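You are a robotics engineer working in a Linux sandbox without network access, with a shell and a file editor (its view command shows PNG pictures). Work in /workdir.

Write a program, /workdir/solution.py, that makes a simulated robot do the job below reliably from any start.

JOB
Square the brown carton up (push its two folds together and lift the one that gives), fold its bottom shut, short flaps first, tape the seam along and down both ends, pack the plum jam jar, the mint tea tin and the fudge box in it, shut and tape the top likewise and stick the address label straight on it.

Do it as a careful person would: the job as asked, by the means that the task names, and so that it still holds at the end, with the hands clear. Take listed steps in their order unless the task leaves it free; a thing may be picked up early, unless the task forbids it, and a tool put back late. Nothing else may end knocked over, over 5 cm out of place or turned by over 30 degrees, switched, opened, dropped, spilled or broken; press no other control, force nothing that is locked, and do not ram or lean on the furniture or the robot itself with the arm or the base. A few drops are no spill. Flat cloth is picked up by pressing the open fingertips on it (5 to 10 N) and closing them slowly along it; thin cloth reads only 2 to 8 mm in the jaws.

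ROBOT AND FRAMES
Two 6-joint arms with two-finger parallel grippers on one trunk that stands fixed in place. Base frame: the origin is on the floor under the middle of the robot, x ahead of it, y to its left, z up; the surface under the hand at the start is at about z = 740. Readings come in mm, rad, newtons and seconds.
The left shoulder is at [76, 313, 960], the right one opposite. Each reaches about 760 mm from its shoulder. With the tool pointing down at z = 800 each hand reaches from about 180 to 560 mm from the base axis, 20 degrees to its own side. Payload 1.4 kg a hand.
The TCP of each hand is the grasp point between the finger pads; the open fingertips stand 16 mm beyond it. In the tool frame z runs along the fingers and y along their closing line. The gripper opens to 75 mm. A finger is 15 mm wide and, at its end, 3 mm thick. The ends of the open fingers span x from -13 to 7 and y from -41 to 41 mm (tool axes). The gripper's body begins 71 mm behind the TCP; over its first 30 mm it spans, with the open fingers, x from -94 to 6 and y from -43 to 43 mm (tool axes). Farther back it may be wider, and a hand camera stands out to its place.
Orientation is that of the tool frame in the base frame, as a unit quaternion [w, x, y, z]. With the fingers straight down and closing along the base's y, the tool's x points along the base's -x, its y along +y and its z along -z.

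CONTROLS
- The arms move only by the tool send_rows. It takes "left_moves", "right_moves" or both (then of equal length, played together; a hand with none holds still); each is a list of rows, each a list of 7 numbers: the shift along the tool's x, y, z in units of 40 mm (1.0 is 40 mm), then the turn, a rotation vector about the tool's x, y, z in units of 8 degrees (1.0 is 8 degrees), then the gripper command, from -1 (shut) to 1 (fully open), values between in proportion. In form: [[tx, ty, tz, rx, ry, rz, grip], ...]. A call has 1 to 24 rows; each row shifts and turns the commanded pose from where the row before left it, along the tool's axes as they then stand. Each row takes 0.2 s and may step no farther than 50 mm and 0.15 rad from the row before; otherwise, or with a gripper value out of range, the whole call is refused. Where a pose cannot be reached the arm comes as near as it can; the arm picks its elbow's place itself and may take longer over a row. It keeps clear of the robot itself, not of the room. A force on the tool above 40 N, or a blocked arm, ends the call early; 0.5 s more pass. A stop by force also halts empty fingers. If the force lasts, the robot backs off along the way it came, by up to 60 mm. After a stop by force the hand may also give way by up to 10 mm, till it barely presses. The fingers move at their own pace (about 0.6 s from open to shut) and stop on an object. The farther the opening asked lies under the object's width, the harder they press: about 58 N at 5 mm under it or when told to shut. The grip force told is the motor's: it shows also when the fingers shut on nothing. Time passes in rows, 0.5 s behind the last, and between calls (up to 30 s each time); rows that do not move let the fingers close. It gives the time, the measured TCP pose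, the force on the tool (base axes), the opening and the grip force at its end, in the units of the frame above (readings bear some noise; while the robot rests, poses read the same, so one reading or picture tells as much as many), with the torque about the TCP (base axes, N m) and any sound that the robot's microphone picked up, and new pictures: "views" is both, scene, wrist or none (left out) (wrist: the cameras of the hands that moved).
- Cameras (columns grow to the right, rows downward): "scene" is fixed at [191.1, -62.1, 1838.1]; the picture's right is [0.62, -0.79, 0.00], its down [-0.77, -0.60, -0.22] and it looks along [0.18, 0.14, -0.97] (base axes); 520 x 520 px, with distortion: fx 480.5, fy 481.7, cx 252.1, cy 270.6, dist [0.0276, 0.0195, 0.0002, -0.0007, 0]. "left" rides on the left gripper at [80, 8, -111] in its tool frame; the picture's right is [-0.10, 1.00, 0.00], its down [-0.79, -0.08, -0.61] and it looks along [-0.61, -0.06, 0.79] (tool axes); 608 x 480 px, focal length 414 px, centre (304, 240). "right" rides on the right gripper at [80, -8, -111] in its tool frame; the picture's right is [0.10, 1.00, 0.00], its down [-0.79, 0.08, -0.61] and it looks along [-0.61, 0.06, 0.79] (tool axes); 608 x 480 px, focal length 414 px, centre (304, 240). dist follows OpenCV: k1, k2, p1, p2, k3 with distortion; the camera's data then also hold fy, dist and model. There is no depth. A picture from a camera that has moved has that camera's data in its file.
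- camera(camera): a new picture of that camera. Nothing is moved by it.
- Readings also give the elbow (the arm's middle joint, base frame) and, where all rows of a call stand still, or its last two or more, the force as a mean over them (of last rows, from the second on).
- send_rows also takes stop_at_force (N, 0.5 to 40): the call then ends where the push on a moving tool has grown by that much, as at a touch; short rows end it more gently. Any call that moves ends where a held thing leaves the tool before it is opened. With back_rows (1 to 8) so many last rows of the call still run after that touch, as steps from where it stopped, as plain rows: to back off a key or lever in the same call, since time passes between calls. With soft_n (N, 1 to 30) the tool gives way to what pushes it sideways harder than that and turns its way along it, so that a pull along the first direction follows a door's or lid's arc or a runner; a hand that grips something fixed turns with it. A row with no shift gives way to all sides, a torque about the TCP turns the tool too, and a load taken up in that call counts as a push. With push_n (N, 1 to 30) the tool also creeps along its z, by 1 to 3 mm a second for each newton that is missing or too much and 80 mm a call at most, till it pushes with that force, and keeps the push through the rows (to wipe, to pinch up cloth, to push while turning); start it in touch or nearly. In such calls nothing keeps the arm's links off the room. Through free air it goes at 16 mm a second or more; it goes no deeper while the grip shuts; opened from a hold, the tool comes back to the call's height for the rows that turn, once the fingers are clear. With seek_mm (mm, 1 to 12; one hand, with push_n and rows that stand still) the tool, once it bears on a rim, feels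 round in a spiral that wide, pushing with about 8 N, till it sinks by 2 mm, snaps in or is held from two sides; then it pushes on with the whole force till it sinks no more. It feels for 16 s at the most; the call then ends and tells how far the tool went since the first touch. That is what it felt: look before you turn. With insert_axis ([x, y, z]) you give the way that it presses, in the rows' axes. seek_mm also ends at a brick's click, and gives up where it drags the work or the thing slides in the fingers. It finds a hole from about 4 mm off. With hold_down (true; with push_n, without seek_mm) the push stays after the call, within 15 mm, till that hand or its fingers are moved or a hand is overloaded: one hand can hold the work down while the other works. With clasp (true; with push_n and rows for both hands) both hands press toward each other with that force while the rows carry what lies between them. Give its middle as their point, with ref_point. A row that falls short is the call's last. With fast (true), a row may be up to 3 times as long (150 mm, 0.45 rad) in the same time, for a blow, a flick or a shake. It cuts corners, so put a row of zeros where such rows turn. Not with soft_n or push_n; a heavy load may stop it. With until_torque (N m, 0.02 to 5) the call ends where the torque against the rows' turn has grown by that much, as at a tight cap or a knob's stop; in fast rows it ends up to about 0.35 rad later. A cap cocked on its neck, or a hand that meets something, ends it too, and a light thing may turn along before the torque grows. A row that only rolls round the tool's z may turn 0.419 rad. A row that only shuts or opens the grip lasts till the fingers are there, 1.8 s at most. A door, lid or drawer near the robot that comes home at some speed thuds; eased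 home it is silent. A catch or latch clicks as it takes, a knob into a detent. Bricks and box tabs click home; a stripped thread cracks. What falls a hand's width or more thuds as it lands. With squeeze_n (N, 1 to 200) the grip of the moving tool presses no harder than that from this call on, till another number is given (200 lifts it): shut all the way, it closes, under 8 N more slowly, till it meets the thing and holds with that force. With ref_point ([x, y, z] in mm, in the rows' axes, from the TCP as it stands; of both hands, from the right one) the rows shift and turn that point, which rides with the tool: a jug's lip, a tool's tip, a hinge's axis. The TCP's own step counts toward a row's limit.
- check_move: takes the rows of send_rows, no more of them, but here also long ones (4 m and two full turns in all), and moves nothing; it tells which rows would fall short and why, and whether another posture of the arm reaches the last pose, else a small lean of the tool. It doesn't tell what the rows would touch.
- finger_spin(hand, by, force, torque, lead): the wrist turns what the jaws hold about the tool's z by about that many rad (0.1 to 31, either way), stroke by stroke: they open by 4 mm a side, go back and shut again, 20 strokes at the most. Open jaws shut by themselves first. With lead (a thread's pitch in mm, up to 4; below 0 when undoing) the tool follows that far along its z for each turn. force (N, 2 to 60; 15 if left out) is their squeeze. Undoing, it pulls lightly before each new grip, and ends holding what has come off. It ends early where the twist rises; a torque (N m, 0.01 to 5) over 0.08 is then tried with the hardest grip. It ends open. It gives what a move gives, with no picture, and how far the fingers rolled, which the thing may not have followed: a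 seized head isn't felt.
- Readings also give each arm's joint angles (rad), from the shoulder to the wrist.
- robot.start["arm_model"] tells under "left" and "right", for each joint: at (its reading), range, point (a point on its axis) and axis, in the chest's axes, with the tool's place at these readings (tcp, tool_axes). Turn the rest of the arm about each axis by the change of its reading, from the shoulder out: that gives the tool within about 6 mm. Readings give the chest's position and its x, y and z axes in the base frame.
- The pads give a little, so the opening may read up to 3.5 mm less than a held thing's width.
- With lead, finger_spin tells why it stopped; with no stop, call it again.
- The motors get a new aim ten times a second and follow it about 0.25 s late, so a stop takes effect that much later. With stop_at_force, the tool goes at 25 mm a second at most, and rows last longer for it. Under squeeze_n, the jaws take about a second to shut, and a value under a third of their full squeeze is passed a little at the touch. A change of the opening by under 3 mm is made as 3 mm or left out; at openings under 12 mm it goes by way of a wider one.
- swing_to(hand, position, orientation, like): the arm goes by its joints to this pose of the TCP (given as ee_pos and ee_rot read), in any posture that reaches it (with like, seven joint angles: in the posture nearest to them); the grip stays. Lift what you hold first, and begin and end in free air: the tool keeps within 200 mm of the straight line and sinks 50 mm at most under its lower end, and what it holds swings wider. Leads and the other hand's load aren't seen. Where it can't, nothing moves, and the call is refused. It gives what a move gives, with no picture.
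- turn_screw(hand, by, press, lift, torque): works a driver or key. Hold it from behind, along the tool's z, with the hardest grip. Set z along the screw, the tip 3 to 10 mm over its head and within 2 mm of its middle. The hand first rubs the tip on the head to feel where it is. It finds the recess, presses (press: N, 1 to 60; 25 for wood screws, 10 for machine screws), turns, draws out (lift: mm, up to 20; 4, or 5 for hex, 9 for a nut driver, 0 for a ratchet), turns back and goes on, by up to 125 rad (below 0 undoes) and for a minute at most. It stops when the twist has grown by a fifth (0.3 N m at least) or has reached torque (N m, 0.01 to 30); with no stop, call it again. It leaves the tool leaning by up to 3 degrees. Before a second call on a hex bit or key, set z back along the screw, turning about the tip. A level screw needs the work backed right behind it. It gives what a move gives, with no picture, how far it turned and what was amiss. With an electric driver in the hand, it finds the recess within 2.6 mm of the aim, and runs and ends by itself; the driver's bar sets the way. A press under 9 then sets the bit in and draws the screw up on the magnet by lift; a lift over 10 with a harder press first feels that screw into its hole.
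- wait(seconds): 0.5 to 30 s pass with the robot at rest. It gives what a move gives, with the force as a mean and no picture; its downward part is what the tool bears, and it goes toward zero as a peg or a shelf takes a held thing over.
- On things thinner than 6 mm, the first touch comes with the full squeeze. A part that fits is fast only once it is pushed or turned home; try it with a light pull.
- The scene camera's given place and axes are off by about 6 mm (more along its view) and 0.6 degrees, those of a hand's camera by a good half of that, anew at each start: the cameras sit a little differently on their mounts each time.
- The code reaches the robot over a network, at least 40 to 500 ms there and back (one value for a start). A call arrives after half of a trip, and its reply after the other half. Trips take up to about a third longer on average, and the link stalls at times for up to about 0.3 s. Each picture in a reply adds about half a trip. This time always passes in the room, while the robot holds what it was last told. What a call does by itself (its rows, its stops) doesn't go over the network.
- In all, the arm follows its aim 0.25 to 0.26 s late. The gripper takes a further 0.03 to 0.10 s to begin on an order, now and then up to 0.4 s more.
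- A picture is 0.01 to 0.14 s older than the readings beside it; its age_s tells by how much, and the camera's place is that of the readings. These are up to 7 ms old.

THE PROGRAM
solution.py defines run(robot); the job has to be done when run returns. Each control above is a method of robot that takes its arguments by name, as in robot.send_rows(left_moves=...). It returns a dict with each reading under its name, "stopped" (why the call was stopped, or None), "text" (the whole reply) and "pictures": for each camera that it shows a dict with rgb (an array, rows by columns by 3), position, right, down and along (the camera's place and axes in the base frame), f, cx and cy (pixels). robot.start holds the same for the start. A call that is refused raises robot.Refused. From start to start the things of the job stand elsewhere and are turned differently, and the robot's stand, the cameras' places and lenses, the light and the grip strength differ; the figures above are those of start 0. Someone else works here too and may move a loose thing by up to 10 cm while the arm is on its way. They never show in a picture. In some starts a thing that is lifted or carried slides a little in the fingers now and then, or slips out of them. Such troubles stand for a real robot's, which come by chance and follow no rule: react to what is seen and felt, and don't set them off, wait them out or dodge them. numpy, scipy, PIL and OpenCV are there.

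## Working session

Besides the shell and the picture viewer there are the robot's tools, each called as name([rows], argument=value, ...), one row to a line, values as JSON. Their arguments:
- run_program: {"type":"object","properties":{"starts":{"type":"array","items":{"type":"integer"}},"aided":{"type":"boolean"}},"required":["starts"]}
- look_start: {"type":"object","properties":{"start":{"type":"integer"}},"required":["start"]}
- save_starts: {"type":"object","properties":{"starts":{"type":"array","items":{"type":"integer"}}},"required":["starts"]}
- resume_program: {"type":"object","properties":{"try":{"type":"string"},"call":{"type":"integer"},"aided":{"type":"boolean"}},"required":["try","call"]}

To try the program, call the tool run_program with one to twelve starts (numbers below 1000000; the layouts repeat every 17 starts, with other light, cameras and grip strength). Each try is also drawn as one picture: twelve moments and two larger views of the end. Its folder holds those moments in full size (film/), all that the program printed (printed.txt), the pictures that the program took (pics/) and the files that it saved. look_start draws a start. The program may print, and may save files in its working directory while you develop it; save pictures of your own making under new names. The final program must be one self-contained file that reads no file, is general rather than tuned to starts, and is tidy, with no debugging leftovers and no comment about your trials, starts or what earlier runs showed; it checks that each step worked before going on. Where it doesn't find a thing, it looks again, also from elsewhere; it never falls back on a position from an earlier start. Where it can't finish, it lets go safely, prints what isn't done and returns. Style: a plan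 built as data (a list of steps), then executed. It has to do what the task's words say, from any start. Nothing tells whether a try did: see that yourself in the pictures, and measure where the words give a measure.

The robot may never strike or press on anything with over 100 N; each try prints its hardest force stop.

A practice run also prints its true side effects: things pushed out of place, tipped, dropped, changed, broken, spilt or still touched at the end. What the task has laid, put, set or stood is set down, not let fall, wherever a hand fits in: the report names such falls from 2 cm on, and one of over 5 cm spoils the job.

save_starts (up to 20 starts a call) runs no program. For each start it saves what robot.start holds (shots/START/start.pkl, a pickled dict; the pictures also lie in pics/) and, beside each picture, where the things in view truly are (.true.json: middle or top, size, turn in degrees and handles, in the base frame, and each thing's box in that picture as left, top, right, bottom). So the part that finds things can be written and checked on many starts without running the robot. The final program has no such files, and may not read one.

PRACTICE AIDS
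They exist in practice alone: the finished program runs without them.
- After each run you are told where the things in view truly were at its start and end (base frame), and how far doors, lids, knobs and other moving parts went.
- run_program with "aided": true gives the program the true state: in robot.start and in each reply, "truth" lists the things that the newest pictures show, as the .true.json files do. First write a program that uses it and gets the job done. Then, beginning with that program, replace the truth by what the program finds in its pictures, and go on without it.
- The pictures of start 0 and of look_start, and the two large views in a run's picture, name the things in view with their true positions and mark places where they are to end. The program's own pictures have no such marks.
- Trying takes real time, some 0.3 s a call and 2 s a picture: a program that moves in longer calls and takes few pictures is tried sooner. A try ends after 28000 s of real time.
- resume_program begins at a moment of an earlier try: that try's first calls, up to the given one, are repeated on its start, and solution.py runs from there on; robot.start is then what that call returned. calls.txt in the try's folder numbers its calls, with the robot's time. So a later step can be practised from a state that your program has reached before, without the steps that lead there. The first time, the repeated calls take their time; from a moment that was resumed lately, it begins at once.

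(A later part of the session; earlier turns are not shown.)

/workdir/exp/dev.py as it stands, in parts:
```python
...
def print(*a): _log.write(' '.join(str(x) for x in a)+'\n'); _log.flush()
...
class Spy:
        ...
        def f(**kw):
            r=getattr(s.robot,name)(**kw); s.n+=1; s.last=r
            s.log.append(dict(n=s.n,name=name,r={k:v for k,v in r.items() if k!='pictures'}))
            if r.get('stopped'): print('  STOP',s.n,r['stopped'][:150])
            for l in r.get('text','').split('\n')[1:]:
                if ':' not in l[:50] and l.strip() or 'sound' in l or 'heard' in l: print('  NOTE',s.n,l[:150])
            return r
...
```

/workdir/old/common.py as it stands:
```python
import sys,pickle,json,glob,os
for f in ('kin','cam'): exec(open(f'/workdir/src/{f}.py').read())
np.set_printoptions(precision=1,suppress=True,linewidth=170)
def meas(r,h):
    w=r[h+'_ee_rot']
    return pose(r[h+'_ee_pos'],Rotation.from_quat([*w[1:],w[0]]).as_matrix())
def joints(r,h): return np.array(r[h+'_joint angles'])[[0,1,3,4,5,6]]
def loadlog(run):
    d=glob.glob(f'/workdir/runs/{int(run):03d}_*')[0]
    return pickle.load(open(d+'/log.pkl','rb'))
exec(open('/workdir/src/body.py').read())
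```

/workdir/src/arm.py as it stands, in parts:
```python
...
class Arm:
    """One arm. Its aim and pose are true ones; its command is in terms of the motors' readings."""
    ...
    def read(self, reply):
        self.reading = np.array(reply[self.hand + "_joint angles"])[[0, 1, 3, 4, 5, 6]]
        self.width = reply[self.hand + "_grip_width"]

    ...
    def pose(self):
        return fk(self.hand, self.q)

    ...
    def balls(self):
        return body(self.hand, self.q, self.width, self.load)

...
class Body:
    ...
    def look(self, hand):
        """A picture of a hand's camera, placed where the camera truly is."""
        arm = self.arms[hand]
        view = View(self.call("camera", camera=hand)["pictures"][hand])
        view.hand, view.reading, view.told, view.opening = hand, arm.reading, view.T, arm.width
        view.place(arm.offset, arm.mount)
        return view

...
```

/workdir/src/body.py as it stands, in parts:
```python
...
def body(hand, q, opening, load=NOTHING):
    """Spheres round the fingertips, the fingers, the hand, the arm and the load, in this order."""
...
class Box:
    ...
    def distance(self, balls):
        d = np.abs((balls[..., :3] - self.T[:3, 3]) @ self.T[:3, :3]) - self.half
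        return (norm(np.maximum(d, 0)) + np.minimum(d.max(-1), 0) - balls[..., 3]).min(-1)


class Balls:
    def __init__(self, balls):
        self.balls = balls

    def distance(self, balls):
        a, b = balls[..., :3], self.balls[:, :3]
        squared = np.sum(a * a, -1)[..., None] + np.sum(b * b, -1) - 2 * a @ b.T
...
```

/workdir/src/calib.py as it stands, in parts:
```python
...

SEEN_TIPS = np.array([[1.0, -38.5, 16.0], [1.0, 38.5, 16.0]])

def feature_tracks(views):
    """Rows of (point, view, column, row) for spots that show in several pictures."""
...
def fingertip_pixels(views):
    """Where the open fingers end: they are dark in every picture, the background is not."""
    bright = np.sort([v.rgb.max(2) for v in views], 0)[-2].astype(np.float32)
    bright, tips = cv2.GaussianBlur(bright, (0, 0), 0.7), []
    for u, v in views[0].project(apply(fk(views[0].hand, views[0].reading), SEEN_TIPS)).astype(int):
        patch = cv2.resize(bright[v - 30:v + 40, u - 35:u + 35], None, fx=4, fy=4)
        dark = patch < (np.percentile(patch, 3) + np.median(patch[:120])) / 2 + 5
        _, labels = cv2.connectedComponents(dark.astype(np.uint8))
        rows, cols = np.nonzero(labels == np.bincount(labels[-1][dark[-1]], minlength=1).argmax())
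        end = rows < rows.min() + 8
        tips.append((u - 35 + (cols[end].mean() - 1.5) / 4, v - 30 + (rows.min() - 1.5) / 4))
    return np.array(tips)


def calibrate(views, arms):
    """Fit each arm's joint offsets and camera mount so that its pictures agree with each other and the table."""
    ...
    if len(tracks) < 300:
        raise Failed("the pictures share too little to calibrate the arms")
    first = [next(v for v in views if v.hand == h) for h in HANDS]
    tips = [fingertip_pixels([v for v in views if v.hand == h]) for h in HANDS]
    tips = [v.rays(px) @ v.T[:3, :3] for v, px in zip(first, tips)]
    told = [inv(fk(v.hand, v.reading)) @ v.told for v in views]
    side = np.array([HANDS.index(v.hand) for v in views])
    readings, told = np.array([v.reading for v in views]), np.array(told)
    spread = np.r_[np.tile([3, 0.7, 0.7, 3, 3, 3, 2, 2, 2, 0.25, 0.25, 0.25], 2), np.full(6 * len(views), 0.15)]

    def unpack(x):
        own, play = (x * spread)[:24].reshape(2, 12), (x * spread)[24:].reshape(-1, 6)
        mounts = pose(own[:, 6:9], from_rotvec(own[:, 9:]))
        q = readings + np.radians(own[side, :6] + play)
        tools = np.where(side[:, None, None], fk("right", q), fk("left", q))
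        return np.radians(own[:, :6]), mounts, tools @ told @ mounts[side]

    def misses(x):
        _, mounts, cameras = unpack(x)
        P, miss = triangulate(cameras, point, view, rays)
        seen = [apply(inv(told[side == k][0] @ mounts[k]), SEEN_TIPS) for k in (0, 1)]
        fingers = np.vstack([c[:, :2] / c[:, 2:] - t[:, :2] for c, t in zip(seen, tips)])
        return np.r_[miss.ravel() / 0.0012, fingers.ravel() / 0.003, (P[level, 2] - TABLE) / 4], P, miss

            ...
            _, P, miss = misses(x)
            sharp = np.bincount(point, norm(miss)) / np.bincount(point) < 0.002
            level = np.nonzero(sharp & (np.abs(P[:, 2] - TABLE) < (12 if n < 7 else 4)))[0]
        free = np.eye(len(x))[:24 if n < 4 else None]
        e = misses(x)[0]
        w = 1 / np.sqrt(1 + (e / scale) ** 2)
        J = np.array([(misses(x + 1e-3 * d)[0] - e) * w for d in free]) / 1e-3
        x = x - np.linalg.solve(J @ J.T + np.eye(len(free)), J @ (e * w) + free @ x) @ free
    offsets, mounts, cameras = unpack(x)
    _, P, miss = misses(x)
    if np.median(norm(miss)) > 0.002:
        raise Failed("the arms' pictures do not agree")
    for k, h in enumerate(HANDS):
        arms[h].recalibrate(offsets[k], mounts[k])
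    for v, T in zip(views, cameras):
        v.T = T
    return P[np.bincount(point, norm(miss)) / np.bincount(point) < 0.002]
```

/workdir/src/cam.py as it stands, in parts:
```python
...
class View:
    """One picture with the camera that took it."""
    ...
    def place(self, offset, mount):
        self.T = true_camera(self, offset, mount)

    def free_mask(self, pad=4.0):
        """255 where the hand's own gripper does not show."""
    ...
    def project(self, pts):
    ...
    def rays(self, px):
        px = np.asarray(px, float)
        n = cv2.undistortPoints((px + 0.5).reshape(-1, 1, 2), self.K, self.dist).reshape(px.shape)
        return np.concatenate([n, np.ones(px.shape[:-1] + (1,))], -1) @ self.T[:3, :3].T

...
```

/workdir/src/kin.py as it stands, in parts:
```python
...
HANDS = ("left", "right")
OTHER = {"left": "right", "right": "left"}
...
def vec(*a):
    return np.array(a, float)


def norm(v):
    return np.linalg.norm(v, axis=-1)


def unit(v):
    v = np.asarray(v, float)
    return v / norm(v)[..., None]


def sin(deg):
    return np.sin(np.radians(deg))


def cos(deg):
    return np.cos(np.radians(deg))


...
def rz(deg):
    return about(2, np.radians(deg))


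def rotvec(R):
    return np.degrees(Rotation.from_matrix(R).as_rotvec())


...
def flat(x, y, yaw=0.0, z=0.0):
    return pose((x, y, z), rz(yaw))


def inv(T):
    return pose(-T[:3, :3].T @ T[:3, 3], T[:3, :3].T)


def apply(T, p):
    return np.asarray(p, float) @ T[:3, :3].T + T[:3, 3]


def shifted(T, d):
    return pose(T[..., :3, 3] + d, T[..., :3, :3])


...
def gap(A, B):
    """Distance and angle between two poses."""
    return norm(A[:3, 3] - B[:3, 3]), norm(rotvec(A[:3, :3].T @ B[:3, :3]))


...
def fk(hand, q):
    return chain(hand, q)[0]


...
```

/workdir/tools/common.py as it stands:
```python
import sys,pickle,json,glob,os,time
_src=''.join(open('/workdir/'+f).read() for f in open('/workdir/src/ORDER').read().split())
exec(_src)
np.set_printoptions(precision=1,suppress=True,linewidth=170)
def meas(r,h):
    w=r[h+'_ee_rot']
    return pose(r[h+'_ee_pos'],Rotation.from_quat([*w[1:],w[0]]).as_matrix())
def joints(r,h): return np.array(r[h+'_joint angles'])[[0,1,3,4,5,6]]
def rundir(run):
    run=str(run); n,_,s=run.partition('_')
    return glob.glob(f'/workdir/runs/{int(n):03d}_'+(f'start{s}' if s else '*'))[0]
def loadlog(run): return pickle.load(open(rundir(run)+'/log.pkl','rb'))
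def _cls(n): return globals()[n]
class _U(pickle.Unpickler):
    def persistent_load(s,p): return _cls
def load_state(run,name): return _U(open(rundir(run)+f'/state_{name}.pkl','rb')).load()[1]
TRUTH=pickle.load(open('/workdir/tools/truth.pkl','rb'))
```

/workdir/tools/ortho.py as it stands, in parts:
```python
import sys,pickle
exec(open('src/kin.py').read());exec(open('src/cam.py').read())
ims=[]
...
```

```bash
cd /workdir && python3 - <<'E'
import re
s=open('exp/dev.py').read()
s=s.replace("def load_state(run,name):\n    import glob\n","def _rundir(run):\n    import glob\n    n,_,s=str(run).partition('_')\n    return glob.glob(f'/workdir/runs/{int(n):03d}_'+(f'start{s}' if s else '*'))[0]\ndef load_state(run,name):\n")
open('exp/dev.py','w').write(s)
s=open('tools/dry').read()
s=s.replace("os.path.basename(glob.glob('/workdir/runs/%03d_*'%g['RESUME'][0])[0])","os.path.basename(g['_rundir'](g['RESUME'][0]))")
open('tools/dry','w').write(s)
E
cat > /tmp/ov.py <<'E'
exec(open('/workdir/tools/common.py').read())
s=int(sys.argv[1]); d=load_state(f'18_{s}','survey'); t={}
for e in loadlog(f'18_{s}'):
    for x in e['r'].get('truth',[]): t[x['name']]=x
def rect(T,a,b,z): return apply(T,[(-a/2,-b/2,z),(a/2,-b/2,z),(a/2,b/2,z),(-a/2,b/2,z),(-a/2,-b/2,z)])
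L=[]
def F(n): return flat(*t[n]['centre'][:2],t[n]['yaw'])
L.append(rect(F('address label'),76,114,815))
L.append(rect(F('fudge box'),100,45,784))
a=np.linspace(0,360,40)
for n,r,z in (('plum jam jar',27,812),('mint tea tin',25.5,814)): L.append(apply(F(n),np.c_[r*cos(a),r*sin(a),z+0*a]))
C=F('brown carton')
L.append(apply(C,[(-110,-126.5,745),(260,-126.5,745),(260,126.5,745),(-110,126.5,745),(-110,-126.5,745)]))
ims=[]
for i in eval(sys.argv[2]):
    v=d['views'][i]; im=cv2.resize(v.rgb,None,fx=2,fy=2,interpolation=cv2.INTER_CUBIC)
    for l in L:
        if (apply(inv(v.T),l)[:,2]>50).all(): cv2.polylines(im,[(((v.project(l)+.5)*2-.5)*16).astype(np.int32)],False,(255,0,255),1,cv2.LINE_AA,4)
    ims.append(im[::-1,::-1][180:])
cv2.imwrite('/tmp/o.png',np.vstack(ims)[...,::-1])
E
python3 /tmp/ov.py 10 "[0,11]"
```

```text
(no output)
```

View /tmp/o.png

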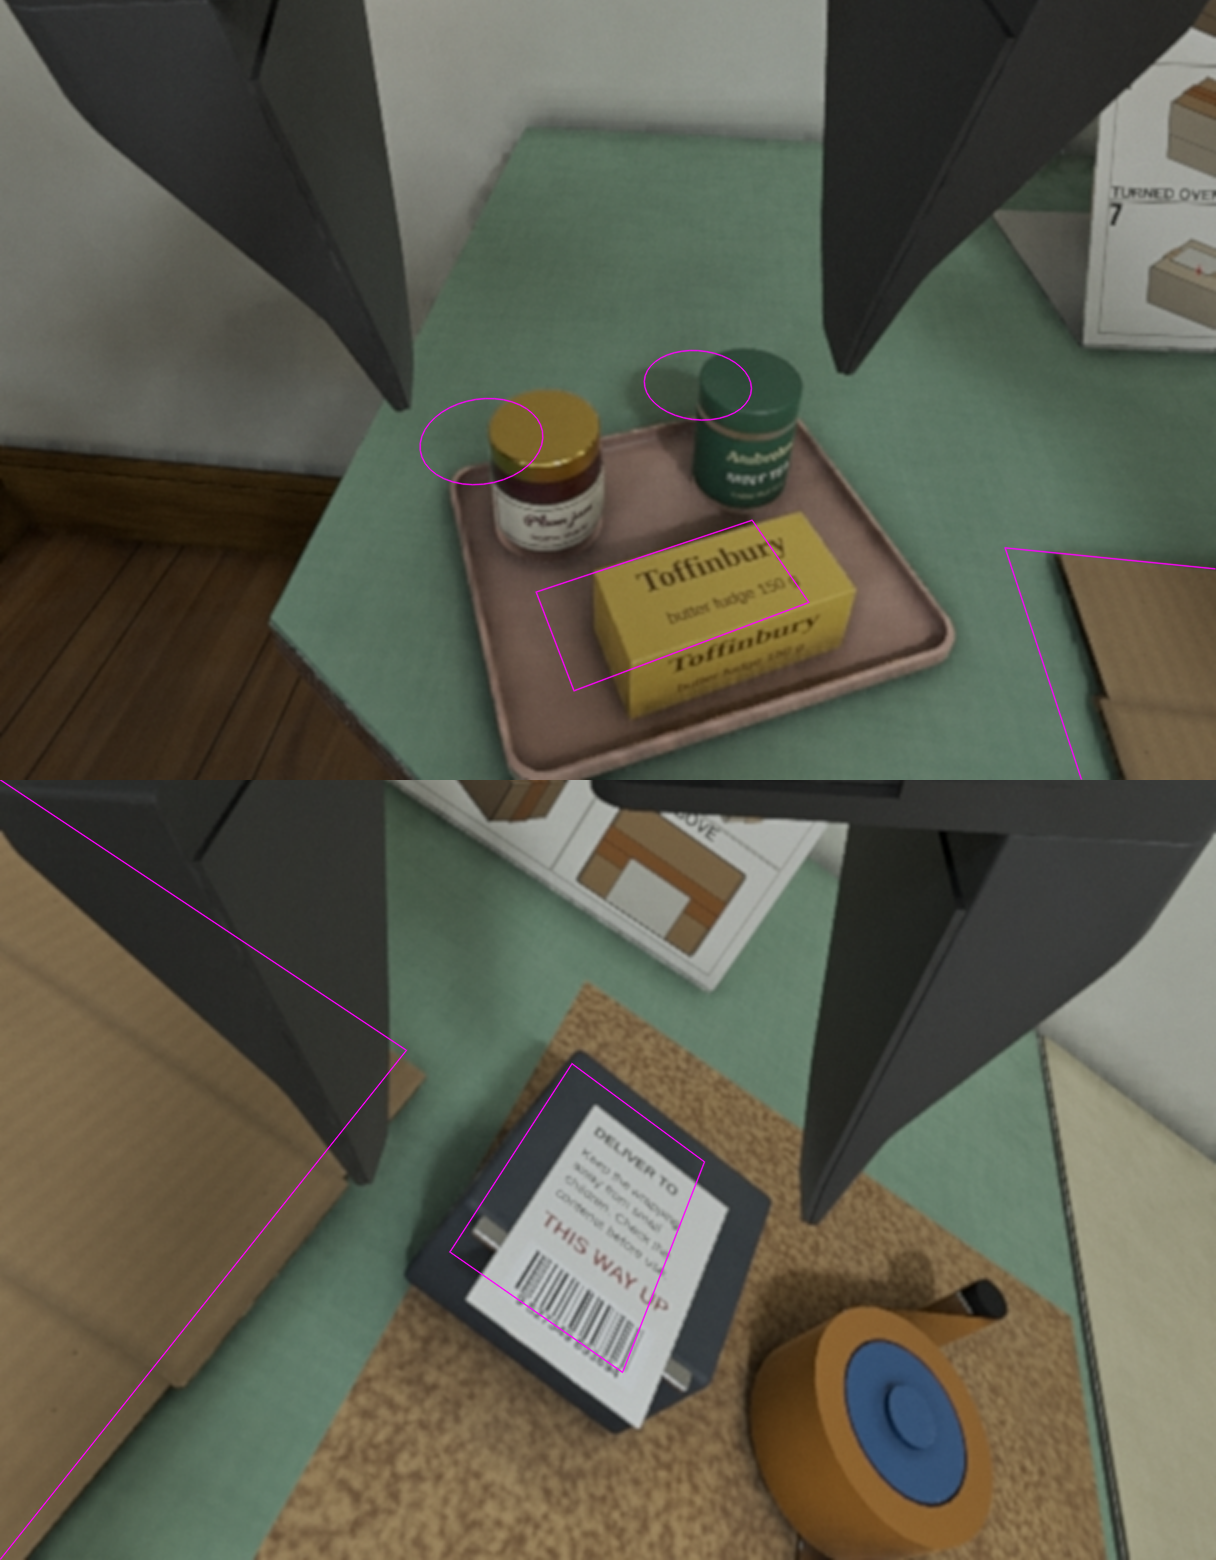

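```bash
cd /workdir && cat > /tmp/d.py <<'E'
exec(open('/workdir/tools/common.py').read())
for s in (10,4,2):
    d=load_state(f'18_{s}','pics'); V=d['views']
    tr=feature_tracks(V)
    M=np.zeros((20,20),int); cross=0
    for p in np.unique(tr[:,0]):
        v=tr[tr[:,0]==p,1].astype(int); M[np.ix_(v,v)]+=1; cross+=v.min()<10<=v.max()
    print(s,len(tr),'cross',cross); 
    if s==10: print(M)
    print([fingertip_pixels([v for v in V if v.hand==h]).round(1).tolist() for h in HANDS])
    print([v.project(apply(fk(v.hand,v.reading),SEEN_TIPS)).round(1).tolist() for v in (V[0],V[10])])
d=load_state('18_10','pics')
ims=[cv2.resize(v.rgb[::-1,::-1],None,fx=.5,fy=.5,interpolation=cv2.INTER_AREA) for v in d['views']]
cv2.imwrite('/tmp/o.png',np.vstack([np.hstack(ims[i:i+5]) for i in range(0,20,5)])[...,::-1])
E
python3 /tmp/d.py
```

```text
10 2763 cross 300
[[122  68  21  10  20   1   0   0   6  64   1   0   0  20  20  14   0   0  13   3]
 [ 68  79   3   0   1   1   0   0   0  40   0   0   0   0   0   0   0   0   0   0]
 [ 21   3 194 101 112  20  41   0 107  57   1   2  17 119  70  98   4   0 102   6]
 [ 10   0 101 202 119  44  47  26 107  30   3  14  22  85  53  98   2   0  85   8]
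 [ 20   1 112 119 260  69  44  48 110  42   3  18  25  90  52  99   5   0  87  14]
 [  1   1  20  44  69 137  44  37  37   3   5  17  24  18   2  29  15   3   5   6]
 [  0   0  41  47  44  44 140  54  30  10   0   4   7  32  11  28   8   3  25   2]
 [  0   0   0  26  48  37  54 120   0   1   0   2   1   2   0   1   3   2   0   0]
 [  6   0 107 107 110  37  30   0 172  40   4  13  32  97  50 108   5   0  83  11]
 [ 64  40  57  30  42   3  10   1  40 134   0   2   1  46  39  42   0   0  40   4]
 [  1   0   1   3   3   5   0   0   4   0 121 117  94   3   0   7   0   0   2 103]
 [  0   0   2  14  18  17   4   2  13   2 117 139 102   8   0  13   1   0   0 108]
 [  0   0  17  22  25  24   7   1  32   1  94 102 135  25   0  32   5   0   6  84]
 [ 20   0 119  85  90  18  32   2  97  46   3   8  25 169  62 100   4   0  91  11]
 [ 20   0  70  53  52   2  11   0  50  39   0   0   0  62 120  70   3   1  68   3]
 [ 14   0  98  98  99  29  28   1 108  42   7  13  32 100  70 189  20   1  86  11]
 [  0   0   4   2   5  15   8   3   5   0   0   1   5   4   3  20  45  19   1   0]
 [  0   0   0   0   0   3   3   2   0   0   0   0   0   0   1   1  19  19   0   0]
 [ 13   0 102  85  87   5  25   0  83  40   2   0   6  91  68  86   1   0 146   3]
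 [  3   0   6   8  14   6   2   0  11   4 103 108  84  11   3  11   0   0   3 120]]
[[[183.9, 202.1], [407.6, 183.9]], [[201.0, 166.9], [426.5, 187.1]]]
[[[198.0, 207.5], [412.5, 190.1]], [[196.0, 190.5], [410.5, 208.2]]]
4 2152 cross 257
[[[192.4, 195.6], [426.0, 175.9]], [[196.0, 178.9], [418.7, 197.6]]]
[[[196.2, 210.5], [409.7, 192.4]], [[193.0, 189.9], [407.9, 207.7]]]
2 2316 cross 218
[[[192.1, 189.9], [422.4, 168.1]], [[192.0, 182.6], [418.1, 201.9]]]
[[[198.8, 208.7], [412.0, 190.8]], [[195.6, 193.3], [408.3, 210.5]]]
```

View /tmp/o.png

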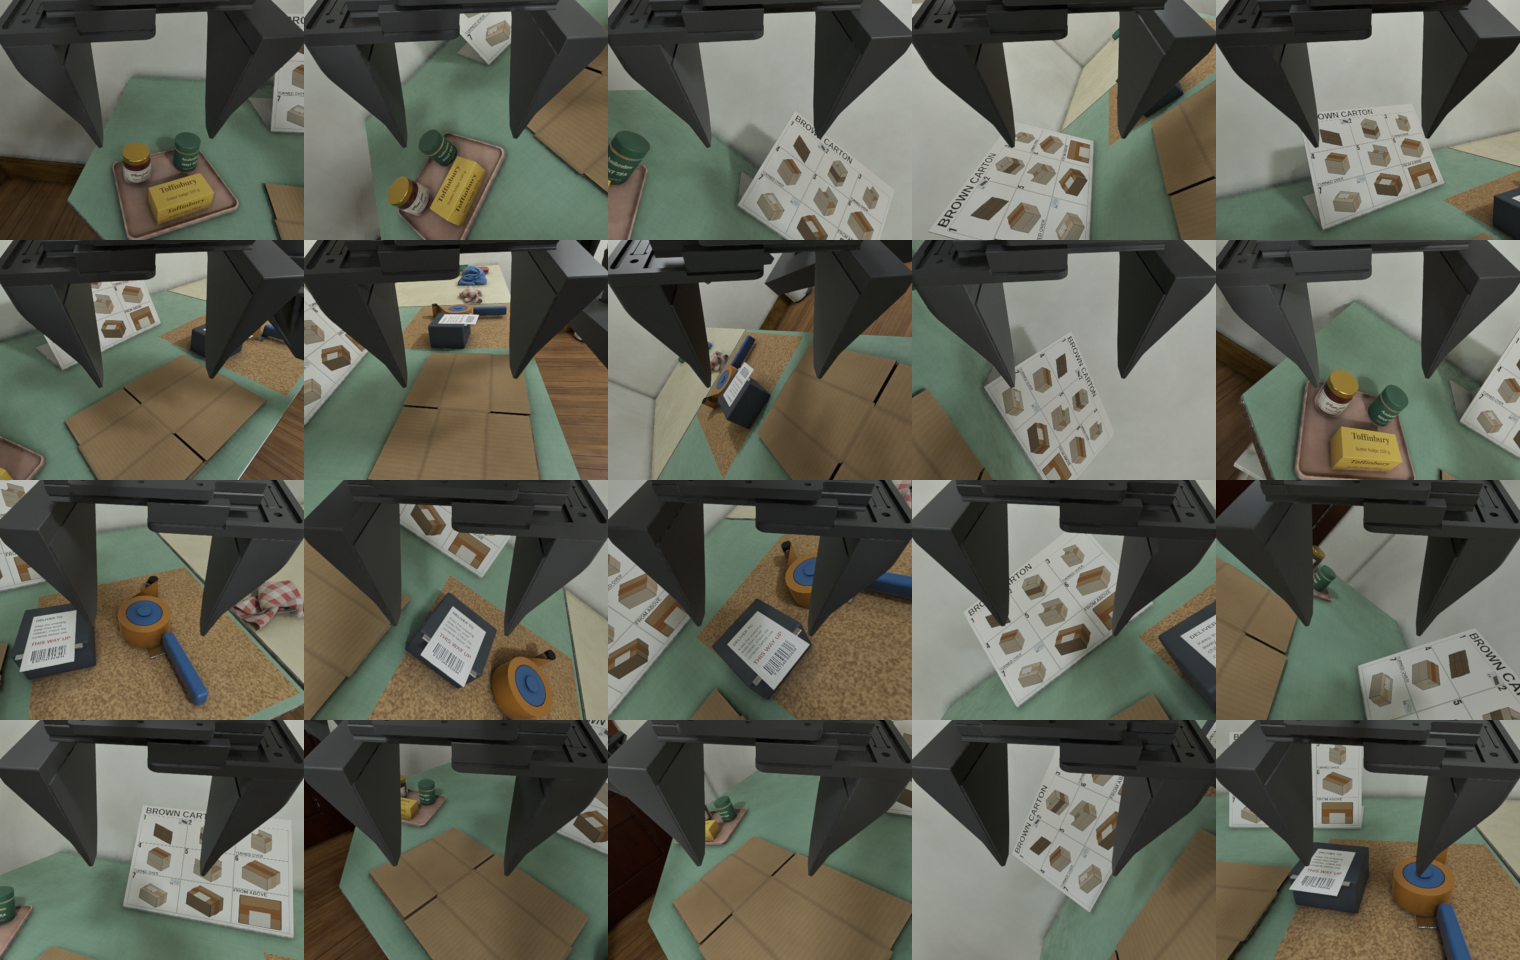

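```bash
cd /workdir && cat > /tmp/d.py <<'E'
exec(open('/workdir/tools/common.py').read())
SEEN_TIPS[:]=[[-2.5,-39.5,16],[-2.5,39.5,16]]
out=[];cr=[]
for s in range(17):
    st=pickle.load(open(f'shots/{s}/start.pkl','rb'))
    for h in HANDS:
        v=View(st['pictures'][h]); v.hand=h; v.reading=joints(st,h); v.told=v.T
        px=fingertip_pixels([v,v]); 
        T=inv(fk(h,v.reading))@v.T
        d=v.rays(px)@fk(h,v.reading)[:3,:3]; p=T[:3,3]+d*((16-T[2,3])/d[:,2:])
        out.append(p[:,:2].ravel())
        u,w=px[0].astype(int); cr.append(cv2.resize(v.rgb[w-15:w+25,u-20:u+20],None,fx=3,fy=3))
        if s<3: print(T[:3,3],rotvec(T[:3,:3]),v.K[0,0],st[h+'_grip_width'])
out=np.array(out); print(out[0::2].T,out[1::2].T,sep='\n'); print(np.median(out[0::2],0),np.median(out[1::2],0))
cv2.imwrite('/tmp/o.png',np.vstack([np.hstack(cr[i:i+8]) for i in (0,8)])[...,::-1])
E
python3 /tmp/d.py
```

```text
[  79.7    8.4 -110.4] [-28.6 -31.4  91.7] 414.2 75.1
[  80.    -8.6 -110. ] [-30.6 -27.7  81.1] 414.2 75.1
[  80.9    7.4 -110.5] [-28.6 -31.3  91.7] 414.2 74.9
[  81.7   -8.1 -110.2] [-30.6 -27.8  81. ] 414.2 74.9
[  80.5    7.6 -110.6] [-28.6 -31.4  91.9] 414.2 75.0
[  81.2   -8.1 -110.5] [-30.7 -27.7  81.1] 414.2 75.0
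[[ 10.4   5.8   8.8   6.9   6.6  10.8   1.7   5.4   7.2  10.2  10.   11.1   6.9  11.4  10.6   3.3   4.9]
 [-37.1 -39.8 -38.9 -40.5 -38.3 -40.8 -36.4 -40.6 -39.4 -36.  -48.6 -44.1 -43.9 -45.5 -44.9 -37.7 -39.9]
 [  0.7  10.8  10.3  -0.6  -0.6   6.7   1.8   9.2   1.1   9.2   2.8   2.   10.8   4.   10.8   3.2  10.1]
 [ 37.1  30.8  37.8  27.   40.3  43.   42.5  45.3  37.   46.1  29.3  38.9  28.5  39.8  29.7  39.5  39.1]]
[[  5.3   4.9   4.8   7.2   9.2   6.2   9.8 -15.    8.7   9.5   9.5   9.2  -0.7   4.1   9.2   5.9   8.8]
 [-38.4 -40.4 -39.5 -42.6 -44.  -39.  -41.  -29.3 -42.8 -34.5 -36.7 -38.6 -42.3 -45.9 -36.1 -36.  -50.2]
 [  5.1   5.2   4.5   7.7   5.2   5.9   9.8  11.1   8.7   9.5   9.2   8.5  -0.8   4.1   8.7   5.9   8.9]
 [ 37.2  38.   41.2  43.7  40.4  40.8  36.9  43.6  40.2  41.2  41.5  38.9  38.6  40.4  39.9  43.6  48.9]]
[  7.2 -39.9   4.   38.9] [  7.2 -39.5   7.7  40.4]
```

```bash
cd /workdir && cat > src/fit.py <<'E'

# ---------------------------------------------------------------- fitting outlines to pictures

def edge_map(view):
    """For each pixel, the strength and (doubled) direction of the edge there."""
    lab = cv2.cvtColor(view.rgb.astype(np.float32) / 255, cv2.COLOR_RGB2LAB)
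    lab = cv2.GaussianBlur(lab, (0, 0), 0.9)
    gx, gy = (cv2.Sobel(lab, -1, *d) / 8 for d in ((1, 0), (0, 1)))
    power = np.sum(gx * gx + gy * gy, -1)
    floor = (0.4 + 2 * np.median(np.sqrt(power))) ** 2
    turn = np.dstack([np.sum(gx * gx - gy * gy, -1), 2 * np.sum(gx * gy, -1)])
    edges = turn / (power + floor + 0.45 * np.sqrt(power * floor) + 1e-6)[..., None]
    ridge = np.sqrt(power / cv2.dilate(power + 1e-6, np.ones((5, 5))))
    return edges * (ridge * (view.free_mask() > 0))[..., None]


def loop(points):
    """The segments of a closed line."""
    points = np.asarray(points, float)
    return np.stack([points, np.roll(points, -1, -2)], -2)


def rectangle(a, b, z=0.0):
    return np.array([(-a / 2, -b / 2, z), (a / 2, -b / 2, z), (a / 2, b / 2, z), (-a / 2, b / 2, z)])


def circle(radius, z=0.0, n=20):
    a = np.arange(n) * 360 / n
    return np.c_[radius * cos(a), radius * sin(a), np.full(n, z)]


def carried(T, points):
    """Points of a frame, for one pose or many."""
    points = np.asarray(points, float)
    moved = points.reshape(-1, 3) @ np.swapaxes(T[..., :3, :3], -1, -2) + T[..., None, :3, 3]
    return moved.reshape(T.shape[:-2] + points.shape)


def in_sight(view, points, covers):
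    px = view.project(points).round().astype(int)
    h, w = view.rgb.shape[:2]
    seen = (apply(inv(view.T), points)[:, 2] > 40) & (px.min(1) > 2) & (px[:, 0] < w - 3) & (px[:, 1] < h - 3)
    seen[seen] = view.free_mask()[px[seen, 1], px[seen, 0]] > 0
    for shape in list(covers) + view.covers:
        seen &= ~shape.hides(points, view.T[:3, 3])
    return seen


def fit_outline(views, outline, guess, spread, covers=lambda x: (), rounds=14, tries=250):
    """The parameters for which outline's segments lie best on the pictures' edges, and how well (0 to 1)."""
    rng, mean, cov = np.random.default_rng(1), np.array(guess, float), np.diag(np.square(spread))
    first = outline(mean[None])[0]
    count = (norm(first[:, 1] - first[:, 0]) / 7).astype(int) + 1
    which = np.repeat(np.arange(len(count)), count)
    along = np.concatenate([(np.arange(n) + 0.5) / n for n in count])[:, None]
    maps = [edge_map(v) for v in views]
    for n in range(rounds + 1):
        x = rng.multivariate_normal(mean, cov, tries * (4 if n == 0 else 1)) if n < rounds else mean[None]
        x[0] = mean
        ends = outline(x)[:, which]
        points = ends[..., 0, :] * (1 - along) + ends[..., 1, :] * along
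        tangents = unit(ends[0, :, 1] - ends[0, :, 0])
        score, total, hiding = np.zeros(len(x)), 0, covers(mean)
        for view, edges in zip(views, maps):
            seen = in_sight(view, points[0], hiding)
            if seen.sum() < 3:
                continue
            px = view.project(points[:, seen]).astype(np.float32)
            d = view.project(points[0, seen] + tangents[seen]) - px[0]
            blur = np.clip(0.3 * np.median(px.std(0)), 0.6, 6.0)
            found = cv2.remap(cv2.GaussianBlur(edges, (0, 0), blur), px[..., 0], px[..., 1], cv2.INTER_LINEAR)
            normal = np.c_[d[:, 1] ** 2 - d[:, 0] ** 2, -2 * d[:, 0] * d[:, 1]] / (np.sum(d * d, 1)[:, None] + 1e-9)
            score += np.sum(found * normal, (1, 2))
            total += seen.sum()
        if total < 10:
            return mean, 0.0
        score = score / total - 0.002 * np.sum(((x - guess) / spread) ** 2, 1) * (n < rounds)
        if n < rounds:
            best = x[np.argsort(-score)[:tries // 10]]
            cov = 0.75 * (best - best.mean(0)).T @ (best - best.mean(0)) / len(best) + 0.25 * cov
            mean = best.mean(0)
    return mean, score[0]
E
python3 - <<'E'
s=open('src/body.py').read()
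s=s.replace('''- balls[..., 3]).min(-1)


class Balls:''','''- balls[..., 3]).min(-1)

    def hides(self, points, eye):
        start, d = apply(inv(self.T), points), (eye - points) @ self.T[:3, :3] + 1e-9
        near, far = np.sort([(-self.half - start) / d, (self.half - start) / d], 0)
        return np.maximum(near.max(-1), 3 / norm(d)) < np.minimum(far.min(-1), 1)


class Balls:''')
s=s.replace('''- balls[..., 3]).min(-1)


class Chest''','''- balls[..., 3]).min(-1)

    def hides(self, points, eye):
        d, centres = unit(points - eye), self.balls[:, :3] - eye
        depth = np.clip(d @ centres.T, 0, norm(points - eye)[:, None] - 3)
        return (norm(centres - depth[..., None] * d[:, None]) < self.balls[:, 3]).any(-1)


class Chest''')
open('src/body.py','w').write(s)
s=open('src/arm.py').read()
s=s.replace('''        view.place(arm.offset, arm.mount)
''','''        view.covers = [Balls(self.arms[OTHER[hand]].balls() + vec(0, 0, 0, 5))]
        view.place(arm.offset, arm.mount)
''')
open('src/arm.py','w').write(s)
s=open('src/kin.py').read()
s=s.replace("    return pose((x, y, z), rz(yaw))","    return pose(np.stack(np.broadcast_arrays(x, y, z), -1), rz(yaw))")
open('src/kin.py','w').write(s)
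s=open('src/calib.py').read()
s=s.replace("[[1.0, -38.5, 16.0], [1.0, 38.5, 16.0]]","[[6.5, -39.5, 16.0], [6.5, 39.5, 16.0]]")
s=s.replace("bright[v - 30:v + 40, u - 35:u + 35]","bright[v - 40:v + 45, u - 45:u + 45]").replace("u - 35 + (cols","u - 45 + (cols").replace("v - 30 + (rows","v - 40 + (rows")
s=s.replace("[3, 0.7, 0.7, 3, 3, 3, 2, 2, 2, 0.25, 0.25, 0.25]","PRIOR").replace("SEEN_TIPS = ","PRIOR = [3, 0.5, 0.5, 3, 3, 3, 3, 3, 4, 0.3, 0.3, 0.3]\nTIPW=0.003\nSEEN_TIPS = ").replace("fingers.ravel() / 0.003","fingers.ravel() / TIPW")
open('src/calib.py','w').write(s)
E
echo "src/kin.py src/cam.py src/body.py src/arm.py src/calib.py src/fit.py src/survey.py" > src/ORDER
cat > tools/calcheck.py <<'E'
exec(open('/workdir/tools/common.py').read())
def truths(run):
    t={}
    for e in loadlog(run):
        for x in e['r'].get('truth',[]): t.setdefault(x['name'],x)
    return t
def check(V,t):
    out=[]
    for h in HANDS:
        W=[v for v in V if v.hand==h]
        for n,shape,z in (('address label',rectangle(76,114),815),('fudge box',rectangle(100,45),784),('plum jam jar',circle(27),812),('brown carton',rectangle(370,253)+vec(75,0,0),748)):
            if n not in t or (n[0] in 'fp' and h=='right') or (n[0]=='a' and h=='left'): continue
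            g=vec(*t[n]['centre'][:2],t[n]['yaw'],z)
            x,s=fit_outline(W,lambda x:carried(flat(*x.T),loop(shape)),g,(10,10,3,5))
            out.append(f'{h[0]} {n.split()[1][:3]} {(x-g)[[0,1,3]]} {s:.2f}')
    print('   ',' | '.join(out))
if __name__=='__main__':
  for run in sys.argv[2:]:
    d=load_state(run,'pics'); V=d['views']; t=truths(run)
    for v in V: v.covers=getattr(v,'covers',[])
    exec(sys.argv[1])
    calibrate(V,d['arms'])
    for h,a in d['arms'].items():
        W=[v for v in V if v.hand==h]; px=fingertip_pixels(W); v=W[0]
        T=inv(fk(h,v.reading))@v.told@a.mount
        dd=v.rays(px)@v.T[:3,:3]@T[:3,:3].T; p=T[:3,3]+dd*((16-T[2,3])/dd[:,2:])
        print(run,h,np.degrees(a.offset),a.mount[:3,3],rotvec(a.mount[:3,:3]).round(2).tolist(),'tips',p[:,:2].ravel())
    check(V,t)
E
time python3 tools/calcheck.py "TIPW=1" 18_10 18_4 18_2;  python3 tools/calcheck.py "TIPW=.003" 18_10 18_4 18_2
```

```text
18_10 left [ 2.2 -0.5  0.9 -3.8 -0.5  1.9] [ 3.5 -1.9  1.7] [-0.14, -0.26, -0.33] tips [  5.2 -39.4  30.2  58.5]
18_10 right [-2.5  0.3  0.3  2.8 -0.3  0.7] [-2.8  3.8  0.7] [-0.31, -0.09, 0.01] tips [  5.1 -39.3   4.6  40.1]
    l box [ 12.2 -22.2  -4.4] 0.66 | l jam [ 18.8 -25.3  -8.6] 0.61 | l car [ -2.7 -22.1  -1.6] 0.54 | r lab [-14.8 -16.5   0.1] 0.76 | r car [  1.  -16.   -4.1] 0.47
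18_4 left [ 3.6 -0.2  0.  -3.5  2.5 -3. ] [-0.6 -1.5  8.1] [-0.03, -0.03, 0.03] tips [  7.9 -36.5  38.5  50.2]
18_4 right [-2.   0.2  0.3  2.6  2.   0.6] [-1.2  1.3 -1.4] [0.16, -0.08, -0.02] tips [  4.7 -39.    4.6  40.5]
    l box [ 17.3 -15.   -3.8] 0.71 | l jam [ 15.2 -19.3   1.8] 0.43 | l car [  4.9 -12.1   3. ] 0.55 | r lab [-11.8 -19.3  -0.4] 0.75 | r car [  2.  -16.9  -1.1] 0.49
18_2 left [ 0.2  0.2  0.2 -0.4  1.5 -0.8] [-1.4  2.2  5.4] [-0.1, 0.13, 0.15] tips [  5.6 -39.3   6.1  39.3]
18_2 right [ 0.6  0.3 -0.  -1.8  0.6  0.3] [ 1.  -1.   0.6] [-0.08, -0.19, -0.17] tips [  6.1 -38.8   6.   41.1]
    l box [-0.4  4.5 -7.8] 0.68 | l jam [ 0.7  3.6 -8.3] 0.50 | l car [-1.1  4.7  0.4] 0.50 | r lab [ 3.4  5.  -1.9] 0.73 | r car [-2.7  2.4 -2.4] 0.45
18_10 left [ 2.2 -0.5  0.8 -3.9 -0.6  2. ] [ 3.7 -2.6  0.9] [-0.07, -0.29, -0.26] tips [  6.5 -39.2  30.6  59.7]
18_10 right [-2.5  0.4  0.2  2.8 -0.3  0.7] [-2.9  3.   0.3] [-0.23, -0.08, -0.06] tips [  6.2 -39.5   5.8  39.7]
    l box [ 12.  -21.9  -4.4] 0.66 | l jam [ 18.5 -25.   -8.7] 0.61 | l car [  0.5 -16.5   1.6] 0.53 | r lab [-14.5 -16.8   0.2] 0.75 | r car [  1.2 -16.4  -4.1] 0.47
18_4 left [ 3.5 -0.3  0.1 -3.5  2.6 -3.3] [-1.9 -0.4  7.7] [-0.03, 0.02, -0.14] tips [  6.8 -38.2  38.4  48.5]
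18_4 right [-1.9  0.2  0.1  2.6  1.9  0.7] [-1.6  0.4 -1.8] [0.23, -0.06, -0.09] tips [  5.9 -39.5   5.9  39.8]
    l box [ 17.1 -13.9  -2.7] 0.72 | l jam [ 25.6 -13.1 -12.1] 0.52 | l car [  4.8 -11.1   3.5] 0.55 | r lab [-11.6 -18.2  -0. ] 0.74 | r car [  2.1 -15.7  -0.5] 0.50
18_2 left [ 0.1  0.3  0.1 -0.4  1.5 -0.7] [-1.3  1.9  4.9] [-0.09, 0.09, 0.21] tips [  6.1 -39.3   6.6  39.4]
18_2 right [ 0.6  0.2 -0.  -1.8  0.5  0.4] [ 0.2 -1.4  0.9] [-0.06, -0.21, -0.27] tips [  6.3 -39.5   6.5  40. ]
    l box [-0.5  5.2 -8. ] 0.69 | l jam [ 0.8  4.2 -8.6] 0.50 | l car [-0.9  4.9  0.2] 0.50 | r lab [ 3.6  5.  -2. ] 0.74 | r car [-2.2  2.4 -2.8] 0.45
real	0m19.831s
user	0m29.331s
sys	0m0.812s
```

```bash
cd /workdir && cat tools/ba.py; ls old; python3 - <<'E'
exec(open('/workdir/tools/common.py').read())
for s in (10,4,2):
    L=loadlog(f'18_{s}'); r=L[6]['r']
    print(r['chest position'],r['chest axes'])
    for h in HANDS: print(gap(meas(r,h),fk(h,joints(r,h))))
E
```

```text
exec(open('/workdir/tools/common.py').read())
from scipy.sparse import lil_matrix
def shots(run):
    out=[]
    for e in loadlog(run):
        for c,p in e['r'].get('pictures',{}).items():
            if c in HANDS and 'left_ee_pos' in e['r']: out.append(dict(h=c,v=View(p),q=joints(e['r'],c),T=meas(e['r'],c),r=e['r'],n=e['n'],cmd=e['cmd'][c]))
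    return out
def tracks(S):
    sift=cv2.SIFT_create(contrastThreshold=0.02); F=[]
    for s in S:
        g=cv2.cvtColor(s['v'].rgb,cv2.COLOR_RGB2GRAY)
        k,d=sift.detectAndCompute(g,None); d=np.sqrt(d/d.sum(1,keepdims=True))
        F.append((np.array([p.pt for p in k])-0.25,d))
    par={}
    def find(a):
        while par.setdefault(a,a)!=a: a=par[a]
        return a
    bf=cv2.BFMatcher()
    for i in range(len(S)):
        for j in range(i):
            m=np.array([(a.queryIdx,a.trainIdx) for a,b in bf.knnMatch(F[i][1],F[j][1],k=2) if a.distance<0.78*b.distance]).reshape(-1,2)
            if len(m)<12: continue
            a,b=F[i][0][m[:,0]],F[j][0][m[:,1]]
            ra,rb=S[i]['v'].rays(a),S[j]['v'].rays(b); base=S[j]['v'].T[:3,3]-S[i]['v'].T[:3,3]
            n=np.cross(ra,base); n/=np.linalg.norm(n,axis=1)[:,None]
            ok=(np.abs((n*rb).sum(1))<0.15)&(np.linalg.norm(a-b,axis=1)>4)
            if ok.sum()<12: continue
            E,inl=cv2.findEssentialMat(a[ok],b[ok],S[i]['v'].K,cv2.RANSAC,0.999,0.8)
            if inl is None or inl.sum()<14: continue
            for u,w in m[ok][inl.ravel()>0]: par[find((i,u))]=find((j,w))
    G={}
    for a in list(par): G.setdefault(find(a),[]).append(a)
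    T=[g for g in G.values() if len(g)>=3 and len({i for i,_ in g})==len(g)]
    return np.array([(k,i,*F[i][0][u]) for k,g in enumerate(T) for i,u in g])
def triang(C,obs,S):
    k,i=obs[:,0].astype(int),obs[:,1].astype(int); K=S[0]['v'].K
    n=np.column_stack([(obs[:,2:]+0.5-K[:2,2])/K[0,0],np.ones(len(k))])
    d=np.einsum('nij,nj->ni',C[i,:3,:3],n); d/=np.linalg.norm(d,axis=1)[:,None]; o=C[i,:3,3]
    M=np.eye(3)-d[:,:,None]*d[:,None,:]
    A=np.zeros((k.max()+1,3,3));b=np.zeros((k.max()+1,3))
    np.add.at(A,k,M);np.add.at(b,k,np.einsum('nij,nj->ni',M,o))
    P=np.linalg.solve(A+1e-9*np.eye(3),b[...,None])[...,0]
    c=np.einsum('nji,nj->ni',C[i,:3,:3],P[k]-o)
    return P,(c[:,:2]/np.maximum(c[:,2:],50)-n[:,:2])*K[0,0]
def grav(h,q):
    T,p,a=chain(h,q); F=lambda m:vec(0,0,-9.81*m)
    t=torques(h,q,F(0.7),apply(T,vec(-35,0,-85)))
    t[:5]+=torques(h,q,F(0.35),p[4])[:5]; t[:4]+=torques(h,q,F(0.4),p[3])[:4]*[1,1,1,0]
    t[:3]+=torques(h,q,F(0.6),(p[2]+p[3])/2)[:3]; t[:2]+=torques(h,q,F(1.0),(p[1]+p[2]*2)/3)[:2]
    return t
def cams(S,dq,mount):
    return np.array([fk(s['h'],s['q']+d)@inv(fk(s['h'],s['q']))@s['v'].T@mount[s['h']] for s,d in zip(S,dq)])
def mnt(x): return pose(x[:3],from_rotvec(np.radians(x[3:])))
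common.py
exp
src
[0.1, 0.1, 960.0] [[1.0, 0.0, 0.0], [0.0, 1.0, 0.0], [0.0, 0.0, 1.0]]
(np.float64(0.29945696128437593), np.float64(0.07105077177010916))
(np.float64(0.3995994576469283), np.float64(0.16739987079882232))
[-0.1, -0.0, 960.1] [[1.0, 0.0, 0.0], [0.0, 1.0, 0.0], [0.0, 0.0, 1.0]]
(np.float64(0.3874156731515474), np.float64(0.15860133472791704))
(np.float64(0.31215877067171294), np.float64(0.18959239175998152))
[-0.0, 0.0, 960.0] [[1.0, 0.0, 0.0], [0.0, 1.0, 0.0], [0.0, 0.0, 1.0]]
(np.float64(0.2441722555045864), np.float64(0.08577073700396542))
(np.float64(0.5307843363303169), np.float64(0.08011237476540801))
```

```bash
cd /workdir && cat > /tmp/c17.py <<'E'
import sys; sys.argv=['x']
__name__='x'
exec(open('/workdir/tools/calcheck.py').read())
V=[]
for e in loadlog(17):
    for c,p in e['r'].get('pictures',{}).items():
        if c in HANDS and 'left_ee_pos' in e['r']:
            v=View(p); v.hand=c; v.reading=joints(e['r'],c); v.told=v.T; v.opening=75; v.covers=[]; V.append(v)
print(len(V))
st=pickle.load(open('shots/4/start.pkl','rb')); arms={h:Arm(h,st) for h in HANDS}
V=V[::2]
calibrate(V,arms)
for h,a in arms.items(): print(h,np.degrees(a.offset),a.mount[:3,3],rotvec(a.mount[:3,:3]).round(2).tolist())
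check(V,TRUTH[4])
E
time python3 /tmp/c17.py
```

```text
52
left [ 3.4 -0.  -0.5 -3.2  2.6 -3.2] [-1.9  0.6  7.7] [0.19, 0.18, 0.16]
right [-1.9  0.3 -0.4  3.1  1.9  0.7] [-1.3 -0.1 -1.2] [0.06, -0.05, 0.1]
    l box [ 16.9 -10.7   1.2] 0.62 | l jam [ 21.9 -12.3  -0.6] 0.46 | l car [  5.7 -10.2   4.8] 0.58 | r lab [ -9.4 -17.6  -0.1] 0.63 | r car [  3.9 -14.8   0.4] 0.46
real	0m9.376s
user	0m13.779s
sys	0m0.562s
```

```bash
cd /workdir && python3 - <<'E'
s=open('src/calib.py').read()
s=s.replace("PRIOR = [3, 0.5, 0.5, 3, 3, 3, 3, 3, 4, 0.3, 0.3, 0.3]","PRIOR = [1, 0.5, 0.5, 3, 3, 3, 3, 3, 4, 0.3, 0.3, 0.3, 8, 8, 8]")
s=s.replace("[:24].reshape(2, 12), (x * spread)[24:]","[:30].reshape(2, 15), (x * spread)[30:]").replace("own[:, 9:]","own[:, 9:12]")
s=s.replace("tools @ told @ mounts[side]","shifted(tools, own[side, 12:]) @ told @ mounts[side]").replace("[:24 if","[:30 if")
s=s.replace("    offsets, mounts, cameras = unpack(x)\n","    offsets, mounts, cameras = unpack(x)\n    print('shift',(x*spread)[:30].reshape(2,15)[:,12:].ravel(),'play',(x*spread)[30:].reshape(-1,6).std(0).round(2).tolist(),'cost %.0f'%(np.sum(np.log1p((misses(x)[0]/2)**2)*4)+x@x),len(level))\n")
open('src/calib.py','w').write(s)
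E
python3 tools/calcheck.py "TIPW=1" 18_10 18_4 18_2; python3 tools/calcheck.py "TIPW=1;PRIOR[0]=3;PRIOR[12:]=[.01]*3" 18_10 18_4 18_2 | grep shift
```

```text
shift [-9.   3.6  3.8  9.  -3.6  1.6] play [0.09, 0.06, 0.06, 0.08, 0.12, 0.07] cost 9740 205
18_10 left [ 0.8 -0.   0.5 -4.  -0.4  2.1] [ 3.6 -3.1  2. ] [-0.13, -0.25, -0.33] tips [  6.2 -38.9   6.5  38.8]
18_10 right [-0.7  0.6 -0.1  2.9 -0.3  0.8] [-3.   3.2  0.5] [-0.3, -0.1, 0.02] tips [  5.8 -39.6   5.3  39.7]
    l box [ 5.8 -6.7 -3.7] 0.66 | l jam [10.3 -7.9 -7.9] 0.63 | l car [ 0.5 -4.6  3.1] 0.53 | r lab [-3.7 -7.5  0.9] 0.72 | r car [ 0.2 -7.1 -2.1] 0.48
shift [-10.6  -2.    6.2  10.6   2.    2. ] play [0.11, 0.07, 0.09, 0.09, 0.11, 0.12] cost 14767 213
18_4 left [ 1.6 -0.   0.5 -4.   2.5 -3.1] [-0.5 -2.4  9.3] [0.02, 0.01, 0.05] tips [  8.8 -35.8   8.8  40.4]
18_4 right [-0.2  0.2  0.5  2.5  1.9  0.6] [-1.5  1.1 -0.9] [0.12, -0.02, 0.03] tips [  4.6 -39.    4.6  40.2]
    l box [ 4.2 -2.7 -0.8] 0.70 | l jam [-0.6 -6.5  4.1] 0.44 | l car [ 2.1 -0.5  3.6] 0.56 | r lab [-2.8 -4.2  0.1] 0.76 | r car [-0.6 -3.5  0.2] 0.50
shift [ 0.9  0.6 -1.2 -0.9 -0.6  1. ] play [0.11, 0.08, 0.07, 0.08, 0.12, 0.1] cost 11336 215
18_2 left [ 0.3  0.3  0.1 -0.4  1.5 -0.8] [-1.3  1.9  4.9] [-0.13, 0.12, 0.14] tips [  5.9 -39.3   6.4  39.4]
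18_2 right [ 0.5  0.4 -0.  -1.9  0.6  0.3] [ 0.9 -1.3  0.5] [-0.07, -0.22, -0.19] tips [  6.4 -39.    6.4  40.8]
    l box [ 1.1  3.4 -8.9] 0.69 | l jam [ 1.9  2.6 -9.3] 0.51 | l car [-0.6  3.7 -0.1] 0.50 | r lab [ 3.1  3.1 -2. ] 0.74 | r car [-2.3  0.4 -2.9] 0.45
shift [-0.  0.  0.  0. -0. -0.] play [0.1, 0.06, 0.07, 0.1, 0.12, 0.07] cost 9754 206
shift [-0. -0.  0.  0.  0.  0.] play [0.12, 0.09, 0.1, 0.09, 0.12, 0.14] cost 14796 213
shift [ 0.  0. -0. -0. -0.  0.] play [0.12, 0.09, 0.07, 0.08, 0.12, 0.1] cost 11330 210
```

```bash
cd /workdir && cat > /tmp/c.py <<'E'
import sys; sys.argv=['x']
__name__='x'
exec(open('/workdir/tools/calcheck.py').read())
run='18_2'
d=load_state(run,'pics'); V=d['views']; t=truths(run)
for v in V: v.covers=[]
P=calibrate(V,d['arms'])
print(t['fudge box'],t['gift tray'])
for n,z in (('fudge box',784),('address label',815)):
    c=apply(inv(flat(*t[n]['centre'][:2],t[n]['yaw'])),P); k=(np.abs(c[:,0])<45)&(np.abs(c[:,1])<(18 if n[0]=='f' else 50))
    print(n,np.sort(c[k,2]-z))
k=np.abs(P[:,2]-740)<12
for x0 in range(200,800,150):
    print([ '%5.1f(%d)'%(np.median(P[m,2]-740),m.sum()) if (m:=k&(np.abs(P[:,0]-x0-75)<75)&(np.abs(P[:,1]-y0)<100)).any() else '-' for y0 in range(-600,601,200)])
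n='fudge box'; g=vec(*t[n]['centre'][:2],t[n]['yaw'],784)
x,s=fit_outline(V[:10],lambda x:carried(flat(*x.T),loop(rectangle(100,45))),g,(10,10,3,5))
ims=[]
for i in (0,1,9):
    v=V[i]; im=cv2.resize(v.rgb,None,fx=3,fy=3,interpolation=cv2.INTER_CUBIC)
    for xx,col in ((x,(255,0,255)),(g,(0,255,255))):
        l=carried(flat(*xx),rectangle(100,45)); cv2.polylines(im,[(((v.project(l)+.5)*3-.5)*16).astype(np.int32)],True,col,1,cv2.LINE_AA,4)
    u,w=(v.project(l).mean(0)*3).astype(int); ims.append(cv2.getRectSubPix(im,(450,450),(int(u),int(w)))[::-1,::-1])
cv2.imwrite('/tmp/o.png',np.hstack(ims)[...,::-1])
E
python3 /tmp/c.py
```

```text
shift [ 1.2  0.9 -0.7 -1.2 -0.9  2.1] play [0.11, 0.08, 0.06, 0.08, 0.12, 0.1] cost 11339 214
{'name': 'fudge box', 'centre': [635.0, 381.0, 764.0], 'size': [100.0, 45.0, 40.0], 'yaw': 122.0, 'tilt': 0, 'foot_top_z': [744.0, 784.0]} {'name': 'gift tray', 'centre': [596.0, 359.0, 746.0], 'size': [200.0, 170.0, 12.0], 'yaw': 120.0, 'tilt': 0, 'foot_top_z': [740.0, 752.0]}
fudge box [-10.9  -7.7]
address label [-77.9 -76.5 -76.1 -76.  -75.8 -75.7 -75.7 -75.7 -75.7 -75.7 -75.6 -75.5 -75.4 -74.6 -74.2  -2.9  -2.4  -2.1  -2.1  -1.9  -1.7  -1.6  -1.2  -0.7  -0.2   0.3   1.    2.2
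   2.8]
['-', '  0.3(1)', ' -2.7(2)', '-', '-', '-', '-']
['-', ' -0.1(116)', ' -0.2(58)', '  7.7(11)', '  2.5(11)', '  1.8(1)', '-']
['-', '-', ' -0.0(6)', '  4.9(5)', '  0.8(3)', '  3.6(4)', ' -5.5(1)']
[' -1.2(5)', ' -0.3(10)', '  1.2(9)', '  6.3(10)', '  0.6(2)', ' -0.3(1)', '-']
```

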